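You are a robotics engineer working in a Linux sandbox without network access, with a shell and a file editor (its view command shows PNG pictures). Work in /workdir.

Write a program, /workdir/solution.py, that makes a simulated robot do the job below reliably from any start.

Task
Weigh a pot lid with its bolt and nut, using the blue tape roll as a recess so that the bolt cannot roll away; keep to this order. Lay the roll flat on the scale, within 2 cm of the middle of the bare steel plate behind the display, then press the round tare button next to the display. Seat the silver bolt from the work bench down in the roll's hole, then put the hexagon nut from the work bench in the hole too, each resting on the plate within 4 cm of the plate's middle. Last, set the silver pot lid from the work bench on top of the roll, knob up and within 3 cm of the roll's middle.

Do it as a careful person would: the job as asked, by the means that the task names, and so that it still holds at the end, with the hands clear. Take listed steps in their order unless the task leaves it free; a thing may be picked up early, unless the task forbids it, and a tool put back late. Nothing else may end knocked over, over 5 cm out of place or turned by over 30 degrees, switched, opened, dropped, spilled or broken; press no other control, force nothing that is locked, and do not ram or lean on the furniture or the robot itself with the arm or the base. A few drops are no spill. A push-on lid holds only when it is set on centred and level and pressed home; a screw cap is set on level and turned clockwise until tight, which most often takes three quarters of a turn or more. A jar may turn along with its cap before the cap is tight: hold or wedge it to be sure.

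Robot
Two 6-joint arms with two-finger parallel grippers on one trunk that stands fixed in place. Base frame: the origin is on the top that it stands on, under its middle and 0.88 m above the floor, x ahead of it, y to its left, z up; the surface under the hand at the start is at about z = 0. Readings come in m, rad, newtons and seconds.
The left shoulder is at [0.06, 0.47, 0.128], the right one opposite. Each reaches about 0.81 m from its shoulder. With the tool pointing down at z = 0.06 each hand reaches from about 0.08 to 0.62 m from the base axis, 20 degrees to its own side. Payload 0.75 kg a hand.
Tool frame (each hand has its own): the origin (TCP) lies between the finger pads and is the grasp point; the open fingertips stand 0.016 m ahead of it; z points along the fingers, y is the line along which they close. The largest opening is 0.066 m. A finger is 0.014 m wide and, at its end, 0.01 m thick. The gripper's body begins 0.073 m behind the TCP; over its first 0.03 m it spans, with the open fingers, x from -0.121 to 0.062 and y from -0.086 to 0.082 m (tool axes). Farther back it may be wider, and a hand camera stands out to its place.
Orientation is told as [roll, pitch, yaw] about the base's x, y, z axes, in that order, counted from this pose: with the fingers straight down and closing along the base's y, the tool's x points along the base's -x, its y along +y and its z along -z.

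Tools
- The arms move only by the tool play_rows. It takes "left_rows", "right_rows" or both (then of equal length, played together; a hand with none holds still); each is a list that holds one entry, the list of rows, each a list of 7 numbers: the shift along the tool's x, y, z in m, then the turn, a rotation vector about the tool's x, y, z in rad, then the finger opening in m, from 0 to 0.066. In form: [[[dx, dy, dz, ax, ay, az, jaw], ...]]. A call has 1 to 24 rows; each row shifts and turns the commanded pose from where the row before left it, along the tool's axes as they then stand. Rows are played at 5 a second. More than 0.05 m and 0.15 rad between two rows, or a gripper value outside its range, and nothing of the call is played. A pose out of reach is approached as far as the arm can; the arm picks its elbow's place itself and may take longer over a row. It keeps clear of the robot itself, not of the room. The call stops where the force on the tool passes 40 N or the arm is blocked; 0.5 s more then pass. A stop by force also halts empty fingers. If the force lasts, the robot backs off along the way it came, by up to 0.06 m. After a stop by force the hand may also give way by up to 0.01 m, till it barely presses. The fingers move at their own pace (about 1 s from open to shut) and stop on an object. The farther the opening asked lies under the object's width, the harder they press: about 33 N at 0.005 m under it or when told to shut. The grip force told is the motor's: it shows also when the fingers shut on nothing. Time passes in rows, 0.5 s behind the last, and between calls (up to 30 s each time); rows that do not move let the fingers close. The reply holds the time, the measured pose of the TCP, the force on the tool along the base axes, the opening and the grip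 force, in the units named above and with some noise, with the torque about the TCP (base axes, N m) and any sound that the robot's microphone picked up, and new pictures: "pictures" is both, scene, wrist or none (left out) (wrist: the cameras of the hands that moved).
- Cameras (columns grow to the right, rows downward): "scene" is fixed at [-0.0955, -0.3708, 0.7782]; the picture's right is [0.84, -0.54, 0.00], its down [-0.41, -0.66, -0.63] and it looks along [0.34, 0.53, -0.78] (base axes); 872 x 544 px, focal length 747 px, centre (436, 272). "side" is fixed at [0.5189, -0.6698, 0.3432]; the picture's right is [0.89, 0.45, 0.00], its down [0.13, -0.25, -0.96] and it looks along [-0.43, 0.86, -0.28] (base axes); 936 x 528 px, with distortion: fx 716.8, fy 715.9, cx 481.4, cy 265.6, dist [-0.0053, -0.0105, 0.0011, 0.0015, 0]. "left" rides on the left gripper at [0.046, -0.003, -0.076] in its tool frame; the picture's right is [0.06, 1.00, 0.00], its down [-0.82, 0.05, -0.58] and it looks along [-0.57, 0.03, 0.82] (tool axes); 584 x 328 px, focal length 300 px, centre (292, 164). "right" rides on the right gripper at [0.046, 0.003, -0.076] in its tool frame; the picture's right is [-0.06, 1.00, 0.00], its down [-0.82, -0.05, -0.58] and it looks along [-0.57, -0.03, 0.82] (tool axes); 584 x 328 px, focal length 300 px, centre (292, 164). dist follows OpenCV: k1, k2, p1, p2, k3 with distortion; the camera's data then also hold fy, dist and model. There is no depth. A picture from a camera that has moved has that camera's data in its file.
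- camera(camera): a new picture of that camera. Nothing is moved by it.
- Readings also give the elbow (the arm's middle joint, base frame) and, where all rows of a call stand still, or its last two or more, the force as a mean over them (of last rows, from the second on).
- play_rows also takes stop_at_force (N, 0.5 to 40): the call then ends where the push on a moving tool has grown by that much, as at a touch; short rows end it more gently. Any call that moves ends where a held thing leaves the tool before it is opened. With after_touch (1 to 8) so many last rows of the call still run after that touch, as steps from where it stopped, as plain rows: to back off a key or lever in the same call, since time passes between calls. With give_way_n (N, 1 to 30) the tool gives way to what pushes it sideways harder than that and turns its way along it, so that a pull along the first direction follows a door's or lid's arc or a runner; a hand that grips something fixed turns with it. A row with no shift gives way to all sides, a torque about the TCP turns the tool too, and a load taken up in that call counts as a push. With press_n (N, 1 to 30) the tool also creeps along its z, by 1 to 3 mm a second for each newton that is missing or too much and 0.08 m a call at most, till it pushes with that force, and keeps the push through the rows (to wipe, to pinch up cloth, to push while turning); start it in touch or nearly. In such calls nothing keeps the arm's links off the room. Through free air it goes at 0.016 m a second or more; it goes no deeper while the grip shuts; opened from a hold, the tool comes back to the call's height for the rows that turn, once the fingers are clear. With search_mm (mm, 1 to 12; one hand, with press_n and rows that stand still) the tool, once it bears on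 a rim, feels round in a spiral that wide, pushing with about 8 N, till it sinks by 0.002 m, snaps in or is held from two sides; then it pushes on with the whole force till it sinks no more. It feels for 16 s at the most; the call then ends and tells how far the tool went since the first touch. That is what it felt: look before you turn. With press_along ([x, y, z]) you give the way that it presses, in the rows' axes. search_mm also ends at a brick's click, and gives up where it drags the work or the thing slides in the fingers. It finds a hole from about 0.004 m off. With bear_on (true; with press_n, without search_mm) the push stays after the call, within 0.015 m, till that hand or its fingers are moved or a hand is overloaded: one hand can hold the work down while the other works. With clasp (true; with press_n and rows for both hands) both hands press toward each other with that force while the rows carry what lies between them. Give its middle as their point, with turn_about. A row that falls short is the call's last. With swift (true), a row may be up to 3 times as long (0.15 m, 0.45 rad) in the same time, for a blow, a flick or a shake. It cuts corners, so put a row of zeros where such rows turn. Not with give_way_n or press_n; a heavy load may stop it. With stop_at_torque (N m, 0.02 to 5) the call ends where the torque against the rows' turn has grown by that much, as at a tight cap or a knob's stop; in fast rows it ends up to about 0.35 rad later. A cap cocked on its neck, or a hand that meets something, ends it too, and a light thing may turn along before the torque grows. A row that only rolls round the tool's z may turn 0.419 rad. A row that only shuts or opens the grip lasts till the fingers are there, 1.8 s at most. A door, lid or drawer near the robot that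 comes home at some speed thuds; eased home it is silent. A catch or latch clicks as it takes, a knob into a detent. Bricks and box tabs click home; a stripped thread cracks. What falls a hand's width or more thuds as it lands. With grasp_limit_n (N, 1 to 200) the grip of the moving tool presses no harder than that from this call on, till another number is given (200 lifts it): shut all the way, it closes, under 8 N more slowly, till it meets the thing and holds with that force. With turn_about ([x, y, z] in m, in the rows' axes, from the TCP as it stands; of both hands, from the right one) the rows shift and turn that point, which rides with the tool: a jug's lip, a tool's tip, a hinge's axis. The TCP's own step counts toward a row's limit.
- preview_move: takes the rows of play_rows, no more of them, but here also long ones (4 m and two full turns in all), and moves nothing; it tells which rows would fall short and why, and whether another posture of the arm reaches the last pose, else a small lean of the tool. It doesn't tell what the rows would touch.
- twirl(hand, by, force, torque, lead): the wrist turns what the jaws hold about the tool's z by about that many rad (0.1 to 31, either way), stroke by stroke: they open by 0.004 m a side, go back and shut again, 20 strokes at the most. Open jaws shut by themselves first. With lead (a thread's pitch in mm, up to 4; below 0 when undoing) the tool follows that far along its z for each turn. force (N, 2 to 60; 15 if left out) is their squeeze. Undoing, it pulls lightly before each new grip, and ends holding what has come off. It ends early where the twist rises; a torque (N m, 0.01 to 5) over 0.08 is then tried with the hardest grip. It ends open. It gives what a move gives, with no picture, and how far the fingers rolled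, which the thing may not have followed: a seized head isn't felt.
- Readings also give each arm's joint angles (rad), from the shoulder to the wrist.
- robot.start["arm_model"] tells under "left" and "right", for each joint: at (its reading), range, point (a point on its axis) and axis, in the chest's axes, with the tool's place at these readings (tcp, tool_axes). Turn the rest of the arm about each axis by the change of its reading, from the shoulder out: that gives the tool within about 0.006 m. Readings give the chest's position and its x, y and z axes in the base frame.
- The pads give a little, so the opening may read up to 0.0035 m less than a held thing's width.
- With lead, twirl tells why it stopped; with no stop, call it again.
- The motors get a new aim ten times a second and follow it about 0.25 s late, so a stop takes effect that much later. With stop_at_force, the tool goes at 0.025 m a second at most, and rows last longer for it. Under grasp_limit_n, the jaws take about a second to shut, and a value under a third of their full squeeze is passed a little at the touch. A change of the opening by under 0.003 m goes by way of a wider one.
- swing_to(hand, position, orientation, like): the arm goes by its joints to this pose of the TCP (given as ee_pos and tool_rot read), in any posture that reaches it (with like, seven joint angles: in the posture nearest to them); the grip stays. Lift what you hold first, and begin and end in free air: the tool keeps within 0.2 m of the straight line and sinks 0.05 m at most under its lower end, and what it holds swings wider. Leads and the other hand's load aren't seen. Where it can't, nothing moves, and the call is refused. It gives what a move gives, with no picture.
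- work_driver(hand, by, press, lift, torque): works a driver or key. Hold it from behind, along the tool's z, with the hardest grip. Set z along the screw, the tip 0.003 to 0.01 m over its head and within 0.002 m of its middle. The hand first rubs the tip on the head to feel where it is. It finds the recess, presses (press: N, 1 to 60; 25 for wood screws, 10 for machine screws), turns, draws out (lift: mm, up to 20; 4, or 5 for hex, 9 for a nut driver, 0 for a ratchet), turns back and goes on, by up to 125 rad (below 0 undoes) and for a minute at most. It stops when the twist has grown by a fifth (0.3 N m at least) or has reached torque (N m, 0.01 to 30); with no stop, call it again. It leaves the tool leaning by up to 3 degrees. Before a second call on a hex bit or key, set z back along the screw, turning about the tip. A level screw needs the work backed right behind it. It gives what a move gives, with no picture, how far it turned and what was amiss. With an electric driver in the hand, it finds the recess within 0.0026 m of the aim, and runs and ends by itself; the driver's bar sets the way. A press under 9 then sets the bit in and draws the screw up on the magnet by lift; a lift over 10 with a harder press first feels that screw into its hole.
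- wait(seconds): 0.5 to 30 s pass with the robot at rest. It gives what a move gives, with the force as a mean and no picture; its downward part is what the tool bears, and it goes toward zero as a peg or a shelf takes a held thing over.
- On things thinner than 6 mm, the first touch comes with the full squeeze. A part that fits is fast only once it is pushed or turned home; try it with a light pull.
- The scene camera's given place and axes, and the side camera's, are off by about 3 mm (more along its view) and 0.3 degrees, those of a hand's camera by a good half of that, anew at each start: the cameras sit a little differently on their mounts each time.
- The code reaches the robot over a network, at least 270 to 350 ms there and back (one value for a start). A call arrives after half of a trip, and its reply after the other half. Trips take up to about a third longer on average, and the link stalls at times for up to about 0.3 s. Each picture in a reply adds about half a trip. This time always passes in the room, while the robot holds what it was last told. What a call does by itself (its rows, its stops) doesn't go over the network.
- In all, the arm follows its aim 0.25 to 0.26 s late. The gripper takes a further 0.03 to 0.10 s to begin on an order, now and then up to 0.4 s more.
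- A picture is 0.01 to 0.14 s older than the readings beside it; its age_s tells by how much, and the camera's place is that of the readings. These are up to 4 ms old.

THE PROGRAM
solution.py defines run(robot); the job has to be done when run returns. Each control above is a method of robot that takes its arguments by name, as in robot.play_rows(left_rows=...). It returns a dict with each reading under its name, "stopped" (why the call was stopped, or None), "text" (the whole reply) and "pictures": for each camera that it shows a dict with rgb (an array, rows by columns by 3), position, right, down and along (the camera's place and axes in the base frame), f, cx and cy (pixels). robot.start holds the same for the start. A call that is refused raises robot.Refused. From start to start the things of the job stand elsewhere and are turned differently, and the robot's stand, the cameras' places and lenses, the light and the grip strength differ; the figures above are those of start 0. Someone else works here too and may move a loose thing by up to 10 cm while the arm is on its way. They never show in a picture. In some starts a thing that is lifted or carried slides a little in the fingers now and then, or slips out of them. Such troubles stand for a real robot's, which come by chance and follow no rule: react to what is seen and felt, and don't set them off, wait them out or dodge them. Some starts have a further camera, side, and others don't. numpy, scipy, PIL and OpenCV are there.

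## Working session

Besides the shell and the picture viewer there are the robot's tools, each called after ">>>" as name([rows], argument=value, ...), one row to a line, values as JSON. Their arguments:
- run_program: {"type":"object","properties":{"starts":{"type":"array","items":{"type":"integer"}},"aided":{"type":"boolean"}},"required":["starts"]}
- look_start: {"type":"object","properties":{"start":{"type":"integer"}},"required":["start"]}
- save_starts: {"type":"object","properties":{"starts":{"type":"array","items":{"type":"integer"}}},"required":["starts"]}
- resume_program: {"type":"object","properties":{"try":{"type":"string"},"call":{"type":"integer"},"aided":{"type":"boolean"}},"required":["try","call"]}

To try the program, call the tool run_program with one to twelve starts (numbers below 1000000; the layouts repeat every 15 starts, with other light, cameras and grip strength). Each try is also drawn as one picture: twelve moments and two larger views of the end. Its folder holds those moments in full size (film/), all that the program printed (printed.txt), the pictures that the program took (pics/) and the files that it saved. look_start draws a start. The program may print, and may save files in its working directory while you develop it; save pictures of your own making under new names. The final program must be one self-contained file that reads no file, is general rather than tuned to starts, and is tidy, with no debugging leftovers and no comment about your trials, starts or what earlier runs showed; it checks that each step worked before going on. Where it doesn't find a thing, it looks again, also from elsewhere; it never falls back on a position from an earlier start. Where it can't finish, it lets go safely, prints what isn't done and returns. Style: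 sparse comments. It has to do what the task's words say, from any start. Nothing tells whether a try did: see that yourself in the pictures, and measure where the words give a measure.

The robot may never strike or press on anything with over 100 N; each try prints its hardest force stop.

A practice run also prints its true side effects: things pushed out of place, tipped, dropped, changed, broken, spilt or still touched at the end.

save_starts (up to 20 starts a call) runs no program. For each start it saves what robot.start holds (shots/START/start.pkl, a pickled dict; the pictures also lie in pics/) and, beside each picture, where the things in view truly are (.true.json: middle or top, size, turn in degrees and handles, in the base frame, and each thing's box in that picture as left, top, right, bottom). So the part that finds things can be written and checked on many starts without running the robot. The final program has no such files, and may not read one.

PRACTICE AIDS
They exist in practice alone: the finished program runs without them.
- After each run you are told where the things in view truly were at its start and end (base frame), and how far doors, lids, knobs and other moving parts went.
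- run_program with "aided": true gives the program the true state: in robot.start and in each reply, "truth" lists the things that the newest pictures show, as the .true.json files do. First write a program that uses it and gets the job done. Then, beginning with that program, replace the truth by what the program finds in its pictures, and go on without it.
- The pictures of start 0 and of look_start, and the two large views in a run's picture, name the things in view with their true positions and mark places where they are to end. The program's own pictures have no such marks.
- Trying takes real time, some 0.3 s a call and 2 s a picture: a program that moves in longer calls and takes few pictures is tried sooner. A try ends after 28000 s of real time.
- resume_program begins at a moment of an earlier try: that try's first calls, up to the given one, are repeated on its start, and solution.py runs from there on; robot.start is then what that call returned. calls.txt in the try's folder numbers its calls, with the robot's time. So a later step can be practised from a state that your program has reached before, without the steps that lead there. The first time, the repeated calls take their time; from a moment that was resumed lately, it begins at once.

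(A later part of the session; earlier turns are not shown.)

```bash
cd /workdir && cat src/a_head.py src/b_things.py
```

```text
"""Weigh a pot lid with its bolt and nut, with a tape roll as a recess.

Things are found by fitting their outlines to the pictures. Each arm first learns its
joint offsets from views of the scale, so that its camera and fingers agree with the room.
Poses are 4 x 4 matrices in the base frame; a thing's origin is the middle of its underside.
"""
from collections import namedtuple
from contextlib import suppress
from copy import copy
from itertools import product
from operator import attrgetter

import cv2
import numpy as np
from scipy.optimize import least_squares
from scipy.spatial.transform import Rotation

UP = np.array([0.0, 0.0, 1.0])
DOWN = np.diag([-1.0, 1.0, -1.0])
BENCH = (0.03, 0.45, -0.56, 0.56)
WIDE, TIP = 0.066, 0.016


class Mishap(Exception):
    """A step went wrong and can be tried again."""


class Trouble(Exception):
    """The job cannot go on."""


# ---------------------------------------------------------------- geometry

def rot(vector):
    return Rotation.from_rotvec(vector).as_matrix()


def rotvec(matrix):
    return Rotation.from_matrix(matrix).as_rotvec()


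def frame(position, axes=np.eye(3)):
    pose = np.eye(4)
    pose[:3, :3], pose[:3, 3] = axes, position
    return pose


def level(position, yaw=0.0):
    return frame(position, rot(UP * yaw))


def hand_pose(tip, yaw=0.0, lean=0.0):
    """The tool's pose with the fingertips at tip, pointing down and leaning ahead."""
    axes = rot(UP * yaw) @ rot([0, -lean, 0]) @ DOWN
    return frame(tip - TIP * axes[:, 2], axes)


def apply(pose, points):
    return np.asarray(points) @ pose[:3, :3].T + pose[:3, 3]


def inverse(pose):
    return frame(-pose[:3, :3].T @ pose[:3, 3], pose[:3, :3].T)


def nudged(pose, twist):
    return frame(pose[:3, 3] + twist[:3], rot(twist[3:]) @ pose[:3, :3])


def twist_between(a, b):
    return np.r_[b[:3, 3] - a[:3, 3], rotvec(b[:3, :3] @ a[:3, :3].T)]


def raised(pose, height):
    return frame(pose[:3, 3] + UP * height, pose[:3, :3])


def yaw_of(pose):
    return np.arctan2(pose[1, 0], pose[0, 0])


def tilt_of(pose):
    return np.arccos(np.clip(pose[2, 2], -1, 1))


def square(position, half):
    return position[0] - half, position[0] + half, position[1] - half, position[1] + half


def apart(a, b):
    return np.linalg.norm(a[:2, 3] - b[:2, 3])


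def heading(yaw):
    return np.array([np.cos(yaw), np.sin(yaw), 0.0])


def wrap(angle, period=2 * np.pi):
    return (angle + period / 2) % period - period / 2


def arc(radius, z, count, start=0.0, end=2 * np.pi, centre=(0.0, 0.0)):
    a = np.linspace(start, end, count + 1)
    return np.c_[centre[0] + radius * np.cos(a), centre[1] + radius * np.sin(a), np.full(len(a), z)]


def along(line, step):
    """Rows of point and direction, spread over a polyline."""
    line = np.asarray(line, float)
    run = np.r_[0, np.cumsum(np.linalg.norm(np.diff(line, axis=0), axis=1))]
    count = max(1, round(run[-1] / step))
    at = (np.arange(count) + 0.5) * run[-1] / count
    piece = np.searchsorted(run, at) - 1
    way = (line[piece + 1] - line[piece]) / (run[piece + 1] - run[piece])[:, None]
    return np.c_[line[piece] + way * (at - run[piece])[:, None], way]


def circle(radius, z, count, centre=(0.0, 0.0)):
    points = arc(radius, z, count, centre=centre)[:-1]
    return np.c_[points, np.cross(UP, points - [*centre, z]) / radius]


def silhouette(points, eye, step):
    """The outline of a small convex body as seen from the eye."""
    across = np.linalg.svd((eye - points.mean(0))[None])[2][1:]
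    hull = cv2.convexHull(np.float32(points @ across.T * 1000), returnPoints=False)[:, 0]
    return along(points[np.r_[hull, hull[0]]], step)


# ---------------------------------------------------------------- the things

# Where the fingertips go, the hand's turn, the thing's width there, and how awkward it is.
Pinch = namedtuple("Pinch", "tip turn width cost", defaults=[0.0])
ROUND = np.radians(np.arange(0, 360, 15))


def ramp(value, low, high):
    return float(np.clip((value - low) / (high - low), 0, 1))


def silver(colours):
    return 1 - ramp(np.median((colours.max(1) + 10) / (colours.min(1) + 10)), 1.35, 1.7) if len(colours) else 0.0


class Thing:
    """The model of a thing.

    outline: edges to fit; layers: level edges to search for; body, around: where its colour is judged;
    blocks: its solid parts (x, half length, half width, rounding, top); alike: turns that make no difference.
    """

    turns, grain, hole, berth = [0.0], 0.0, -1.0, -0.04
    small = odd = propped = False
    alike, topple, jitters = ROUND, np.eye(4), [level(point) for point in [0, *arc(0.004, 0, 6)[:-1]]]

    def gap(self, pose, points, floor=0.0):
        """The distance of each point from the parts that stand over the floor."""
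        x, y, z = np.moveaxis(apply(inverse(pose), points), -1, 0)
        gap = np.ones_like(x)
        for middle, length, width, rounding, top in self.blocks:
            if pose[2, 3] + top > floor + 0.005:
                a, b = np.abs(x - middle) - length, np.abs(y) - width
                plan = np.hypot(np.maximum(a, 0), np.maximum(b, 0)) + np.minimum(np.maximum(a, b), 0)
                gap = np.minimum(gap, np.max([plan - rounding, self.hole - plan, z - top], axis=0))
        return gap

    def edges(self, eye):
        return self.outline

    def variants(self, pose):
        return [pose]

    def marks(self, points):
        """The parts of the outline that have to be seen."""
        return []

    def likeness(self, view, pose):
        body, around = view.colours(apply(pose, self.body)), view.colours(apply(pose, self.around))
        return self.judge(body, around, pose[2, 3]) if min(len(body), len(around)) >= 4 else 0.0

    def judge(self, body, around, floor):
        grey = around.mean(1)
        ground = np.median(grey)
        unrest = np.percentile(np.abs(grey - ground), 65) + 0.06 * ground + 1
        contrast = ramp((np.percentile(body.mean(1), 40) - ground) / unrest, 0.5, 5)
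        # Only on the dark bench must a steel part be lighter than its ground.
        return silver(body) * (0.7 + 0.3 * contrast if floor > 0.012 else contrast)


class Scale(Thing):
    name, height, size, grid, turns = "scale", 0.018, 0.14, 0.0025, np.radians(np.arange(0, 360, 4))
    plate = np.array([0.018, 0.0, 0.018])
    button = np.array([-0.0857, -0.055, 0.021])
    corners = [arc(0.02, 0.017, 6, k * np.pi / 2, (k + 1) * np.pi / 2, (x * 0.0895, y * 0.0645))
               for k, (x, y) in enumerate([(1, 1), (-1, 1), (-1, -1), (1, -1)])]
    display = np.array([[x * 0.012, y * 0.03, 0] for x, y in [(1, 1), (-1, 1), (-1, -1), (1, -1), (1, 1)]]) + [-0.0857, 0, 0.018]
    outline = np.vstack([along(np.vstack(corners + [corners[0][:1]]), 0.007), along(display, 0.003),
                         circle(0.009, 0.019, 16, button[:2])])
    layers = [(0.018, outline)]
    blocks = [(0, 0.09, 0.065, 0.02, height)]
    distance, sure = 0.33, 0.5

    def variants(self, pose):
        return [pose, pose @ level(0, np.pi)]

    def likeness(self, view, pose):
        return 1.0


class Roll(Thing):
    name, height, size, grid = "roll", 0.025, 0.06, 0.0015
    outer, core, hole = 0.056, 0.0412, 0.0378
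    top = np.vstack([circle(outer, height, 64), circle(core, height, 48), circle(hole, height, 32)])
    layers = [(height, top[:112])]
    body, around = arc(0.049, height, 48), arc(0.0395, height, 48)
    blocks = [(0, 0, 0, outer, height)]
    pinches, slack = [Pinch(0.047 * heading(turn) + 0.005 * UP, turn + np.pi / 2, 0.0175) for turn in ROUND], 0.01
    distance, sure = 0.23, 0.55

    def edges(self, eye):
        foot = circle(self.outer, 0.0, 48)
        return np.vstack([self.top, foot[foot[:, :2] @ eye[:2] > 2 * self.outer ** 2]])

    def judge(self, body, around, floor):
        blue, core = (np.log((c[:, 2] + 5) / (c[:, 0] + 5)) for c in (body, around))
        return ramp(np.percentile(blue, 60) - np.percentile(core, 40), 0.1, 0.5)


class Lid(Thing):
    name, height, size, grid = "lid", 0.062, 0.092, 0.002
    radius, knob, hollow = 0.0875, 0.019, 0.016
    layers = [(0.0035, circle(radius, 0.0035, 80)), (0.0145, circle(0.0695, 0.0145, 48)), (0.056, circle(knob, 0.056, 24))]
    outline = np.vstack([edges for _, edges in layers] + [circle(0.015, 0.0605, 16)])
    body = np.vstack([arc(0.079, 0.006, 40), arc(0.05, 0.018, 40)])
    blocks = [(0, 0, 0, radius, 0.012), (0, 0, 0, 0.072, 0.03), (0, 0, 0, knob, height)]
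    pinches, slack = [Pinch(0.04 * UP, turn, 0.038) for turn in ROUND[:12]], 0.014
    distance, sure = 0.26, 0.5

    def likeness(self, view, pose):
        return silver(view.colours(apply(pose, self.body)))


class Nut(Thing):
    name, height, size, grid, turns = "nut", 0.008, 0.012, 0.0007, np.radians(np.arange(0, 60, 10))
    jitters = [level(point) for point in [0, *arc(0.0025, 0, 6)[:-1]]]
    outline = np.vstack([along(arc(0.0098, 0.0073, 6), 0.0019), circle(0.0042, height, 14)])
    layers = [(height, outline)]
    body, around = arc(0.0066, height, 18), np.vstack([arc(0.014, 0.005, 18), arc(0.018, 0.005, 18)])
    blocks, hull = [(0, 0, 0, 0.0095, height)], arc(0.0095, 0.004, 6)
    pinches, slack = [Pinch(0.002 * UP, turn, 0.016, 8 * abs(wrap(turn, np.pi / 3))) for turn in ROUND[:12]], 0.008
    distance, sure, small, alike, berth = 0.2, 0.58, True, np.radians(np.arange(0, 360, 60)), 0.003


class NutOnEdge(Nut):
    height, turns, alike, odd = 0.016, np.radians(np.arange(0, 180, 12)), [0.0, np.pi], True
    hull = np.vstack([arc(0.0093, y, 6)[:, [0, 2, 1]] for y in (-0.0038, 0.0038)]) + 0.008 * UP
    crest = along(hull[[1, 2, 9, 8, 1]], 0.0015)
    layers = [(height, crest), (0.01, silhouette(hull, UP, 0.0015))]
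    body = np.array(list(product([-0.003, 0, 0.003], [-0.002, 0, 0.002], [height])))
    pinches = [Pinch(0.004 * UP, 0.0, 0.008)]

    def edges(self, eye):
        return np.vstack([silhouette(self.hull, eye, 0.0015), self.crest])


class Bolt(Thing):
    """It lies along x with its head behind; at a pitch of its own, one end is propped up."""

    name, height, size, grid, turns = "bolt", 0.017, 0.034, 0.001, np.radians(np.arange(0, 360, 9))
    jitters = [level([x, y, 0], turn) for x, y, turn in product((-0.002, 0.002), (-0.002, 0, 0.002), (-0.05, 0.05))]
    head = np.vstack([arc(0.0096, x, 6)[:, [2, 0, 1]] for x in (-0.028, -0.022)])
    shank = np.vstack([arc(0.0037, x, 16)[:, [2, 0, 1]] for x in (-0.022, 0.028)])
    neck = along([[-0.0215, -0.003, 0.0042], [-0.0215, 0.003, 0.0042]], 0.002)
    flanks = np.array(list(product(np.linspace(0.019, 0.03, 5), np.r_[-0.011:-0.006:0.0015, 0.0065:0.012:0.0015], [0.001])))
    back = np.array(list(product(np.linspace(-0.016, 0.024, 15), np.linspace(-0.003, 0.003, 5), [0.002])))
    blocks = [(0, 0.024, 0, 0.005, 0.013), (-0.025, 0.003, 0.009, 0.001, height)]
    slack, grain = 0.01, 0.0013
    distance, sure, small, alike, berth = 0.2, 0.48, True, [0.0, np.pi], -0.002

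    def __init__(self, pitch=0.066):
        self.odd = self.propped = abs(pitch) > 0.1
        middle = max(0.028 * np.sin(pitch) + 0.005 * np.cos(pitch), -0.028 * np.sin(pitch) + 0.0085 * np.cos(pitch))
        self.axis = frame(UP * middle, rot([0, pitch, 0]))
        self.body = apply(self.axis, np.linspace(-0.026, 0.026, 27)[:, None] * [1, 0, 0])
        ends = [arc(0.014, 0, 10, -np.pi / 2, np.pi / 2, (0.022, 0)), arc(0.016, 0, 10, np.pi / 2, 1.5 * np.pi, (-0.024, 0))]
        self.around = np.vstack([apply(self.axis, np.vstack(ends)), self.body[::3] + [0, 0.012, 0], self.body[::3] - [0, 0.012, 0]])
        self.hull = apply(self.axis, np.vstack([self.head, self.shank[::4]]))
        self.pinches = [Pinch(apply(self.axis, [x, 0, 0]) - 0.005 * UP, 0.0, 0.0095, 100 * abs(x + 0.003))
                        for x in (-0.003, -0.011, 0.007, 0.016)]
        self.pinches += [] if self.odd else [Pinch(0.002 * UP, np.pi / 2, 0.057, 1.0)]
        edges = self.edges(UP * 10)
        parts = np.array_split(edges[edges[:, 2].argsort()], 3 if self.propped else 1)
        self.layers = [(part[:, 2].mean() + 0.001, part) for part in parts]

    def edges(self, eye):
        head, shank = (silhouette(part, apply(inverse(self.axis), eye), step) for part, step in ((self.head, 0.0016), (self.shank, 0.0024)))
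        joined = (head[:, 0] > -0.025) & (np.abs(head[:, 1]) < 0.006) & (np.abs(head[:, 3]) < 0.7)
        edges = np.vstack([head[~joined], shank[shank[:, 0] > -0.018], self.neck])
        return np.c_[apply(self.axis, edges[:, :3]), edges[:, 3:] @ self.axis[:3, :3].T]

    def variants(self, pose):
        return [pose] if self.odd else [pose, pose @ level([0.004, 0, 0], np.pi)]

    def marks(self, points):
        return [apply(inverse(self.axis), points)[:, 0] < -0.0205]

    def likeness(self, view, pose):
        head, tip = (view.unrest(apply(pose @ self.axis, self.flanks * [end, 1, 1])) for end in (-1, 1))
        gleam = np.percentile(np.r_[0, view.colours(apply(pose @ self.axis, self.back)).mean(1)], 90) / view.white
        return super().likeness(view, pose) * ramp(gleam, 0.15, 0.6) * (1 - 0.3 * ramp(tip / head, 1.1, 1.5) * (not self.odd))


class BoltOnHead(Thing):
    name, height, size, grid, turns, jitters = "bolt", 0.057, 0.012, 0.001, Nut.turns, Nut.jitters
    head, shank = np.vstack([arc(0.0096, z, 6) for z in (0.001, 0.006)]), np.vstack([arc(0.0046, z, 16) for z in (0.006, height)])
    layers = [(0.005, along(arc(0.0096, 0.005, 6), 0.0019)), (height, circle(0.0042, height, 14))]
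    body, around, hull = arc(0.007, 0.006, 18), Nut.around, head
    blocks = [(0, 0, 0, 0.0096, height)]
    pinches, slack, topple = [Pinch(0.036 * UP, turn, 0.0095) for turn in ROUND[:12]], 0.01, frame(0.005 * UP, rot([0, 0.55, 0]))
    distance, sure, small, odd, berth = 0.2, 0.48, True, True, 0.005

    def edges(self, eye):
        shank = silhouette(self.shank, eye, 0.003)
        return np.vstack([silhouette(self.head, eye, 0.0016), shank[shank[:, 2] > 0.01], self.layers[1][1]])

    def marks(self, points):
        return [points[:, 2] < 0.008, points[:, 2] > 0.054]


SCALE, ROLL, LID, NUT, BOLT = Scale(), Roll(), Lid(), Nut(), Bolt()
# The postures in which each thing may come to lie.
SHAPES = {"scale": [SCALE], "roll": [ROLL], "lid": [LID], "nut": [NUT, NutOnEdge()],
          "bolt": [BOLT, *(Bolt(pitch) for pitch in np.radians([-60, -46, -33, -21, 23, 35])), BoltOnHead()]}
```

```bash
cd /workdir && cat src/c_see.py src/d_kin.py
```

```text
# ---------------------------------------------------------------- seeing

Match = namedtuple("Match", "thing pose merit score likeness information")
merit = attrgetter("merit")
FAINT = 0.018


def edge_field(rgb, valid, coarse=1.0):
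    """Per pixel: the doubled-angle direction of the colour gradient, and its squared strength."""
    image = cv2.GaussianBlur(rgb.astype(np.float32), (0, 0), 0.8 * coarse)
    light = cv2.GaussianBlur(image.mean(2), (0, 0), 4 * coarse) + 25
    gx, gy = (cv2.Sobel(image, cv2.CV_32F, *d) * coarse / (8 * light[..., None]) for d in ((1, 0), (0, 1)))
    xx, yy, xy = (gx * gx).mean(2), (gy * gy).mean(2), (gx * gy).mean(2)
    return np.dstack([xx - yy, 2 * xy, xx + yy]) * valid[..., None].astype(np.float32)


def highlights(rgb):
    """How far each pixel is lighter than the ground about it, from 0 to 1."""
    grey = rgb.min(2)
    return np.clip((np.log((grey + 10.0) / (cv2.medianBlur(grey, 41) + 10.0)) - 0.1) / 0.5, 0, 1).astype(np.float32)


def sample(image, pixels, method=cv2.INTER_LINEAR):
    pixels = (pixels - 0.5).astype(np.float32)
    return cv2.remap(image, pixels[..., 0], pixels[..., 1], method)


class View:
    """A picture with its camera's pose."""

    def __init__(self, picture, pose=None):
        self.rgb = np.ascontiguousarray(picture["rgb"])
        self.pose = camera_pose(picture) if pose is None else pose
        self.focal = np.array([picture["f"], picture.get("fy", picture["f"])])
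        self.centre = np.array([picture["cx"], picture["cy"]])
        self.dist, self.white = picture.get("dist"), np.percentile(self.rgb.mean(2), 99.9) + 1
        self.valid = np.zeros(self.rgb.shape[:2], np.uint8)
        self.valid[2:-2, 2:-2] = 1
        self.fields = {}

    def without(self, *bodies):
        """The same view, blind where these convex bodies stand."""
        view = copy(self)
        view.valid, view.fields = self.valid.copy(), {}
        for points in bodies:
            ahead = points[(points - self.pose[:3, 3]) @ self.pose[:3, 2] > 0.005]
            cv2.fillConvexPoly(view.valid, cv2.convexHull(np.int32(self.project(ahead))), 0)
        return view

    def project(self, points):
        local = (points - self.pose[:3, 3]) @ self.pose[:3, :3]
        x, y = np.moveaxis(local[..., :2] / np.maximum(local[..., 2:], 1e-3), -1, 0)
        if self.dist is not None:
            k1, k2, p1, p2, k3 = self.dist
            r2 = x * x + y * y
            k = 1 + np.polyval([k3, k2, k1, 0], np.minimum(r2, 1))
            x, y = x * k + 2 * p1 * x * y + p2 * (r2 + 2 * x * x), y * k + p1 * (r2 + 2 * y * y) + 2 * p2 * x * y
        return np.clip(np.stack([x, y], -1) * self.focal + self.centre, -5000, 5000)

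    def shows(self, points):
        return sample(self.valid, self.project(points)[None], cv2.INTER_NEAREST)[0] > 0

    def colours(self, points):
        return sample(self.rgb, self.project(points)[None])[0][self.shows(points)].astype(float)

    def field(self, coarse):
        if coarse not in self.fields:
            self.fields[coarse] = edge_field(self.rgb, self.valid, coarse)
        return self.fields[coarse]

    def unrest(self, points):
        """The mean strength of the edges at these points."""
        return np.sqrt(sample(self.field(1.0), self.project(points)[None])[0, :, 2]).mean() + 0.003

    def candidates(self, thing, area, floor=0.0, count=4, turns=None, allowed=None):
        """The level poses in an area (x0, x1, y0, y1) where the thing's outline matches best."""
        turns, bright = thing.turns if turns is None else turns, thing.small and floor == 0
        step, pad = thing.grid, int((thing.size + 0.009) / thing.grid) + 1
        xs, ys = (np.arange(lo - pad * step, hi + (pad + 1) * step, step) for lo, hi in (area[:2], area[2:]))
        x, y = np.meshgrid(xs, ys)
        places = np.dstack([x, y, np.full_like(x, floor)])[pad:-pad, pad:-pad]
        possible = allowed(places) if allowed else True
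        if not np.any(possible):
            return []
        scores = np.zeros((len(turns), *places.shape[:2]), np.float32)
        for z, edges in thing.layers:
            pixels = self.project(np.dstack([x, y, np.full_like(x, floor + z)]))
            image = sample(self.rgb, pixels, cv2.INTER_CUBIC)
            valid = cv2.erode(sample(self.valid, pixels, cv2.INTER_NEAREST), np.ones((3, 3)))
            field = edge_field(image, valid)
            field = cv2.GaussianBlur(field[..., :2] / (field[..., 2:] + (3 * FAINT) ** 2), (0, 0), 0.8)
            if bright:
                field = np.dstack([field, highlights(image) * valid])
            for score, turn in zip(scores, turns):
                stencil = np.zeros((2 * pad + 1, 2 * pad + 1, field.shape[2]), np.float32)
                cells = lambda points: tuple((np.rint((points @ rot(UP * turn).T)[:, 1::-1] / step).astype(int) + pad).T)
                angle = 2 * (np.arctan2(edges[:, 3], -edges[:, 4]) + turn)
                np.add.at(stencil[..., :2], cells(edges[:, :3]), np.c_[np.cos(angle), np.sin(angle)])
                if bright:
                    np.add.at(stencil[..., 2], cells(thing.body), 0.6 * len(edges) / len(thing.body))
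                    np.add.at(stencil[..., 2], cells(thing.around), -0.9 * len(edges) / len(thing.around))
                score += cv2.matchTemplate(field, stencil, cv2.TM_CCORR)
        best, found = scores.max(0) * possible, []
        while len(found) < count and best.max() > 0:
            row, column = np.unravel_index(best.argmax(), best.shape)
            found.append(level(places[row, column], turns[scores[:, row, column].argmax()]))
            cv2.circle(best, (int(column), int(row)), 6, 0, -1)
        return found

    def measure(self, thing, pose, reach, coarse):
        """For each outline point in view: how it moves with the pose, and the nearest edge's offset and strength."""
        edges = thing.edges(apply(inverse(pose), self.pose[:3, 3]))
        points = apply(pose, edges[:, :3])
        shown = self.shows(points)
        if shown.sum() < 8:
            return None
        points, ways = points[shown], edges[shown, 3:] @ pose[:3, :3].T
        pixels = self.project(points)
        slope = (self.project(points[:, None] + 1e-4 * np.eye(3)) - pixels[:, None]) / 1e-4
        normal = np.einsum("ni,nij->nj", ways, slope)[:, ::-1] * [1, -1]
        normal /= np.linalg.norm(normal, axis=1, keepdims=True) + 1e-9
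        shift = np.einsum("nij,nj->ni", slope, normal) / coarse
        steps = np.arange(-reach - 0.5, reach + 0.6, 0.5)
        field = sample(self.field(coarse), pixels[:, None] + coarse * normal[:, None] * steps[:, None], cv2.INTER_CUBIC)
        u, v = normal.T[..., None]
        square = field[..., 0] * (u * u - v * v) + field[..., 1] * 2 * u * v
        profile = np.sqrt(np.maximum(2 * square - field[..., 2], 0))
        before, here, after = profile[:, :-2], profile[:, 1:-1], profile[:, 2:]
        peaks = np.where((here >= before) & (here > after), here, 0)
        pick = np.arange(len(points)), (np.sqrt(peaks) * np.exp(-0.7 * (steps[1:-1] / reach) ** 2)).argmax(1)
        bend = np.minimum(before[pick] - 2 * here[pick] + after[pick], -1e-9)
        offset = steps[1:-1][pick[1]] + np.clip(0.25 * (before[pick] - after[pick]) / bend, -0.25, 0.25)
        strength = peaks[pick] ** 2 / (peaks[pick] ** 2 + FAINT ** 2)
        return np.c_[shift, np.cross(points - pose[:3, 3], shift)], offset, strength, edges[shown, :3], shown.mean()

    def fit(self, thing, pose, spread, reach=4):
        """Pulls the outline onto the picture's edges; spread is the doubt in pose (shifts, then turns)."""
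        prior, twist = np.diag(np.asarray(spread, float) ** -2), np.zeros(6)
        coarse = max(1.0, round(2 * thing.grain * self.focal[0] / np.linalg.norm((pose - self.pose)[:3, 3])) / 2)
        for reach in np.maximum(np.round(reach * np.array([1, 1, 0.7, 0.5, 0.3, 0, 0])), 2):
            found = self.measure(thing, nudged(pose, twist), reach, coarse)
            if found is None:
                return Match(thing, pose, 0.0, 0.0, 0.0, None)
            slope, offset, strength, points, seen = found
            change = np.zeros(6)
            for width in reach * np.array([0.8, 0.5, 0.3]):
                weight = strength / (1 + ((offset - slope @ change) / width) ** 2) ** 2
                information = slope.T @ (slope * weight[:, None])
                change = np.linalg.solve(information + prior, slope.T @ (weight * offset) - prior @ twist)
            twist += change
        agreement = strength * np.exp(-((offset - slope @ change) / 1.3) ** 2)
        marks = [agreement[mark].sum() / max(mark.sum(), 1) for mark in thing.marks(points)]
        score = agreement.mean() * np.prod([0.6 + 0.4 * ramp(mark, 0.25, 0.5) for mark in marks])
        pose = nudged(pose, twist)
        likeness, whole = thing.likeness(self, pose), min(1, (seen / 0.78) ** 2 if thing.small else seen / 0.38)
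        return Match(thing, pose, score * (0.3 + 0.7 * likeness) * whole, score, likeness, information)


def camera_pose(picture):
    axes = np.c_[picture["right"], picture["down"], picture["along"]]
    return frame(picture["position"], Rotation.from_matrix(axes).as_matrix())


def finger_points(jaw, side, margin, heights=(0.0, 0.012, 0.024, 0.04, 0.058, 0.07), end=(0.0, 0.0)):
    """Corners of one wedge-shaped finger in the tool frame at some heights over its tip; end is its least size."""
    return np.array([[sx * (max(0.0052 + 0.37 * min(h, 0.064), end[0] / 2) + margin),
                      side * (jaw / 2 + (max(0.0015 + 0.38 * h, end[1]) + margin if outer else -margin)),
                      TIP - h + (margin if h == 0 else 0)]
                     for h in heights for sx in (-1, 1) for outer in (0, 1)])


# ---------------------------------------------------------------- the arms

JOINTS = [0, 1, 3, 4, 5, 6]


class Chain:
    """The kinematics of one arm."""

    def __init__(self, start, hand):
        model, chest = start["arm_model"][hand], np.array(start["chest position"])
        self.home, self.limits, axes, points = (np.array(model[k])[JOINTS] for k in ("at", "range", "axis", "point"))
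        self.axes, self.points = axes / np.linalg.norm(axes, axis=1, keepdims=True), points + chest
        self.tool = frame(model["tcp"] + chest, Rotation.from_matrix(np.array(model["tool_axes"]).T).as_matrix())

    def forward(self, angles, slopes=False):
        link, axes, points = np.eye(4), [], []
        for turn, axis, point in zip(rot(self.axes * (angles - self.home)[:, None]), self.axes, self.points):
            axes.append(link[:3, :3] @ axis)
            points.append(apply(link, point))
            link = link @ frame(point - turn @ point, turn)
        pose = link @ self.tool
        return (pose, np.c_[np.cross(axes, pose[:3, 3] - points), axes].T) if slopes else pose

    def solve(self, pose, angles):
        for _ in range(25):
            now, slope = self.forward(angles, True)
            error = twist_between(now, pose)
            if np.abs(error).max() < 3e-5:
                return angles
            step = np.linalg.solve(slope.T @ slope + 1e-5 * np.eye(6), slope.T @ error)
            angles = np.clip(angles + step * min(1, 0.5 / np.abs(step).max()), *self.limits.T)
        return None


class Calibration:
    """Joint offsets, the camera's seat on the hand and a level shift of the arm, learnt from sightings."""

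    SPREAD = np.r_[0.025, 0.012, 0.02, 0.05, 0.04, 0.05, [0.0015] * 3, [0.003] * 3, 0.006, 0.006, 0.01]
    JITTER = np.diag(np.r_[[0.0006] * 3, [0.003] * 3] ** 2)

    def __init__(self, chain, lens):
        self.chain, self.nominal = chain, lens
        self.values, self.sightings = np.zeros(15), {}

    def tool(self, angles, values=None):
        v = self.values if values is None else values
        return level([v[12], v[13], 0], v[14]) @ self.chain.forward(angles + v[:6])

    def lens(self, values=None):
        return nudged(self.nominal, (self.values if values is None else values)[6:12])

    def angles(self, pose, near):
        v = self.values
        angles = self.chain.solve(inverse(level([v[12], v[13], 0], v[14])) @ pose, near + v[:6])
        return None if angles is None else angles - v[:6]

    def misfit(self, values):
        errors = [weight @ twist_between(truth, self.tool(angles, values) @ self.lens(values) @ seen)
                  for angles, seen, truth, weight in self.sightings.values()]
        return np.concatenate(errors + [values / self.SPREAD])

    def sight(self, angles, view, scale):
        """Fits the scale in one view, afresh, and learns from that; returns the fit's merit."""
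        view.pose = self.tool(angles) @ self.lens()
        if self.sightings:
            match = view.fit(SCALE, scale, [0.004] * 3 + [0.02] * 3, 7)
        else:
            turns, spread = yaw_of(scale) + np.radians(np.arange(-10, 11, 2.5)), [0.03, 0.03, 0.015, 0.08, 0.08, 0.1]
            guesses = view.candidates(SCALE, square(scale[:3, 3], 0.05), turns=turns) + [scale]
            match = max((view.fit(SCALE, view.fit(SCALE, guess, spread, 8).pose, spread, 6) for guess in guesses), key=merit)
        if match.merit > SCALE.sure:
            doubt = np.linalg.inv(match.information / 2 + np.eye(6)) + self.JITTER
            self.sightings[view] = angles, inverse(view.pose) @ match.pose, scale, np.linalg.cholesky(np.linalg.inv(doubt)).T
            self.values = least_squares(self.misfit, self.values, x_scale=self.SPREAD, loss="soft_l1", f_scale=2, ftol=1e-3).x
        return match.merit

    def learn(self, shots, scale):
        """Goes twice through the shots (joint angles and view); returns how well the result fits each."""
        for angles, view in shots * 2:
            self.sight(angles, view, scale)
        for angles, view in shots:
            view.pose = self.tool(angles) @ self.lens()
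        return [view.fit(SCALE, scale, [0.0003] * 3 + [0.001] * 3, 3).merit for _, view in shots]


def read_pose(reply, hand):
    return frame(reply[hand + "_ee_pos"], Rotation.from_euler("xyz", reply[hand + "_tool_rot"]).as_matrix() @ DOWN)
```

```bash
cd /workdir && cat src/e_arm.py
```

```text
def rows_between(a, b, jaw):
    shift, turn = (b - a)[:3, 3], rotvec(a[:3, :3].T @ b[:3, :3])
    count = int(max(np.linalg.norm(shift) / 0.045, np.linalg.norm(turn) / 0.14)) + 1
    return [[*(a[:3, :3] @ rot(turn * k / count)).T @ shift / count, *turn / count, jaw] for k in range(count)]


class Arm:
    """Moves one arm along straight lines, with a lead that makes up for sag and joint friction."""

    # Command minus reading of a joint that turns back, then forth; the shoulder's is per metre of reach.
    LEAD = np.array([[-0.0025, -0.085, -0.013, -0.005, -0.0045, -0.0035], [0.0025, -0.003, 0.004, 0.005, 0.0045, 0.0035]])
    LEEWAY = np.array([0.008, 0.04, 0.02, 0.012, 0.012, 0.012])
    REACH, WRIST, CRUISE = 0.584, 0.2, 0.115

    def __init__(self, robot, hand):
        self.robot, self.hand = robot, hand
        self.chain = Chain(robot.start, hand)
        self.shoulder = self.chain.points[1]
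        lens = inverse(read_pose(robot.start, hand)) @ camera_pose(robot.start["pictures"][hand])
        self.model = Calibration(self.chain, lens)
        self.lead, self.way = self.LEAD.copy(), np.zeros(6, int)
        self.jaw, self.held, self.parked, self.adrift = WIDE, 0.0, False, False
        self.command = read_pose(robot.start, hand)
        self.read(robot.start)

    def read(self, reply):
        rough = np.array(reply[self.hand + "_joint angles"])[JOINTS]
        exact = self.chain.solve(read_pose(reply, self.hand), rough)
        self.angles, self.opening = rough if exact is None else exact, reply[self.hand + "_opening"]

    @property
    def pose(self):
        return self.model.tool(self.angles)

    def bearing(self, position):
        return np.arctan2(position[..., 1] - self.shoulder[1], position[..., 0] - self.shoulder[0])

    def strain(self, poses):
        """How far the wrist is from the shoulder, and how far it is rolled, at each pose."""
        wrist = poses[..., :3, 3] - self.WRIST * poses[..., :3, 2]
        roll = wrap(self.bearing(wrist) - np.arctan2(-poses[..., 1, 0], -poses[..., 0, 0]))
        return np.linalg.norm(wrist - self.shoulder, axis=-1), roll

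    def solve(self, pose):
        """The joint angles for a pose, with the elbow bent and the wrist unflipped, or None."""
        sense = self.chain.axes[0, 2]
        seed = np.array([sense * self.bearing(pose[:3, 3]), 0.2, 1.4, 0.0, 1.5, sense * self.strain(pose)[1]])
        angles = self.model.angles(pose, seed)
        if angles is None or angles[2] < 0.4 or abs(angles[3]) > 1.2 or angles[4] < 0.15:
            return None
        return angles if (np.abs(self.chain.limits - angles[:, None]) > 0.06).all() else None

    def gain(self, angles):
        return np.array([1, np.linalg.norm(self.chain.forward(angles)[:2, 3] - self.shoulder[:2]), 1, 1, 1, 1])

    def heed(self, reply):
        self.read(reply)
        self.parked = False
        if reply["stopped"]:
            self.command, self.adrift = read_pose(reply, self.hand), True
        if self.opening < self.held / 2:
            self.held = 0.0
            raise Mishap("it slipped out of the fingers")
        if reply["stopped"]:
            raise Mishap(reply["stopped"])
        return reply

    def play(self, rows, **options):
        parts = [np.array(rows[first:first + 24], float).tolist() for first in range(0, len(rows), 24)]
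        return [self.heed(self.robot.play_rows(**{self.hand + "_rows": [part]}, **options)) for part in parts][-1]

    def swing(self, angles):
        """Goes by the joints; this also makes the commanded pose known again after a stop."""
        goal = self.chain.forward(angles)
        turn = Rotation.from_matrix(goal[:3, :3] @ DOWN).as_euler("xyz")
        self.heed(self.robot.swing_to(hand=self.hand, position=goal[:3, 3].tolist(), orientation=turn.tolist(),
                                      like=np.insert(angles, 2, 0).tolist()))
        self.command, self.adrift = goal, False

    def rest(self, count=1):
        return [[0.0] * 6 + [self.jaw]] * count

    def move(self, goal, step=0.025, tolerance=0.02):
        """Goes straight to a pose; tells whether it got there."""
        start, end = self.pose, self.solve(goal)
        if end is None:
            raise Mishap("out of reach")
        count = int(max(np.linalg.norm((goal - start)[:3, 3]) / step, np.abs(end - self.angles).max() / 0.11)) + 1
        rows, command, way, mark = [], self.command, self.way, self.angles
        for share in np.arange(1, count + 1) / count:
            angles = self.angles + share * (end - self.angles)
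            angles = self.model.angles(frame((start + share * (goal - start))[:3, 3], self.model.tool(angles)[:3, :3]), angles)
            if angles is None:
                raise Mishap("the way is out of reach")
            turned = np.abs(angles - mark) > 0.0012
            way, mark = np.where(turned, angles > mark, way), np.where(turned, angles, mark)
            aim = angles + self.lead[way, range(6)] * self.gain(angles)
            rows += rows_between(command, self.chain.forward(aim), self.jaw)
            command = self.chain.forward(aim)
        self.command, self.way = command, way
        self.play(rows + self.rest())
        if self.pose[2, 3] - goal[2, 3] > tolerance or apart(self.pose, goal) > 0.025:
            return False
        self.lead[way, range(6)] = (aim - self.angles) / self.gain(self.angles)
        self.lead = np.clip(self.lead, self.LEAD - self.LEEWAY, self.LEAD + self.LEEWAY)
        return True

    def rise(self, height):
        """Straight up to a height, or as far as the arm reaches."""
        for z in np.arange(height, self.pose[2, 3] + 0.004, -0.008):
            goal = raised(self.pose, z - self.pose[2, 3])
            if self.solve(goal) is not None:
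                self.move(goal, 0.015)
                break
        if self.adrift:
            self.swing(self.angles)

    def travel(self, goal, height=CRUISE):
        """Up, across and down."""
        over = goal
        if apart(self.pose, goal) > 0.02 or np.linalg.norm(twist_between(self.pose, goal)[3:]) > 0.3:
            self.rise(height)
            over = raised(goal, max(height - goal[2, 3], 0))
            while self.solve(over) is None and over[2, 3] > goal[2, 3] + 0.008:
                over = raised(over, -0.008)
        if not all(self.move(pose) for pose in ([over, goal] if over[2, 3] > goal[2, 3] + 0.002 else [goal])):
            raise Mishap("something is in the way")

    def lower(self, goal, heights):
        """Sinks by stages, each making up for the error of the last; tells whether the way was free."""
        heights = [height for height in heights if goal[2, 3] + height < self.pose[2, 3] - 0.005] or heights[-1:]
        return all(self.move(raised(goal, height), 0.007, 0.005 if stage else 0.008) for stage, height in enumerate(heights))

    def touch(self, depth, give):
        """Creeps down by depth at most, till the tool trails its command by give; tells whether it did."""
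        start = self.pose[2, 3]
        for drop in np.arange(1, 30) * 0.002:
            before, self.command = self.command, raised(self.command, -0.002)
            self.play(rows_between(before, self.command, self.jaw))
            sunk = start - self.pose[2, 3]
            if drop - sunk > give or sunk > depth:
                break
        return drop - sunk > give

    def grip(self, jaw):
        self.held, jaw = 0.0, min(jaw, WIDE)
        if abs(jaw - self.jaw) > 0.003:
            self.jaw = jaw
            self.play(self.rest(2))

    def look(self):
        """The hand camera's view, blind to the fingers."""
        picture = self.play(self.rest(), pictures="wrist")["pictures"][self.hand]
        fingers = [apply(self.pose, finger_points(self.opening, side, 0.002)) for side in (-1, 1)]
        return View(picture, self.pose @ self.model.lens()).without(*fingers)

    def viewpoint(self, target, distance, turn=0.0):
        """A pose in reach from which the target shows between the open fingers, or None."""
        sight = self.model.nominal[:3, 3] + distance * np.array([-0.41, 0, 0.91])
        for lean in np.arange(0, 0.65, 0.1):
            axes = hand_pose(target, self.bearing(target) + turn, lean)[:3, :3]
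            pose = frame(target - axes @ sight, axes)
            pose = raised(pose, max(self.CRUISE - pose[2, 3], 0))
            if self.strain(pose)[0] < self.REACH and self.solve(pose) is not None:
                return pose

    def park(self):
        if not self.parked:
            self.rise(0.17)
            self.swing(self.solve(frame(self.shoulder * [1, 0.9, 0] + [0.16, 0, 0.28], DOWN)))
            self.way, self.parked = np.array([0, 0, 1, 0, 0, 0]), True
```

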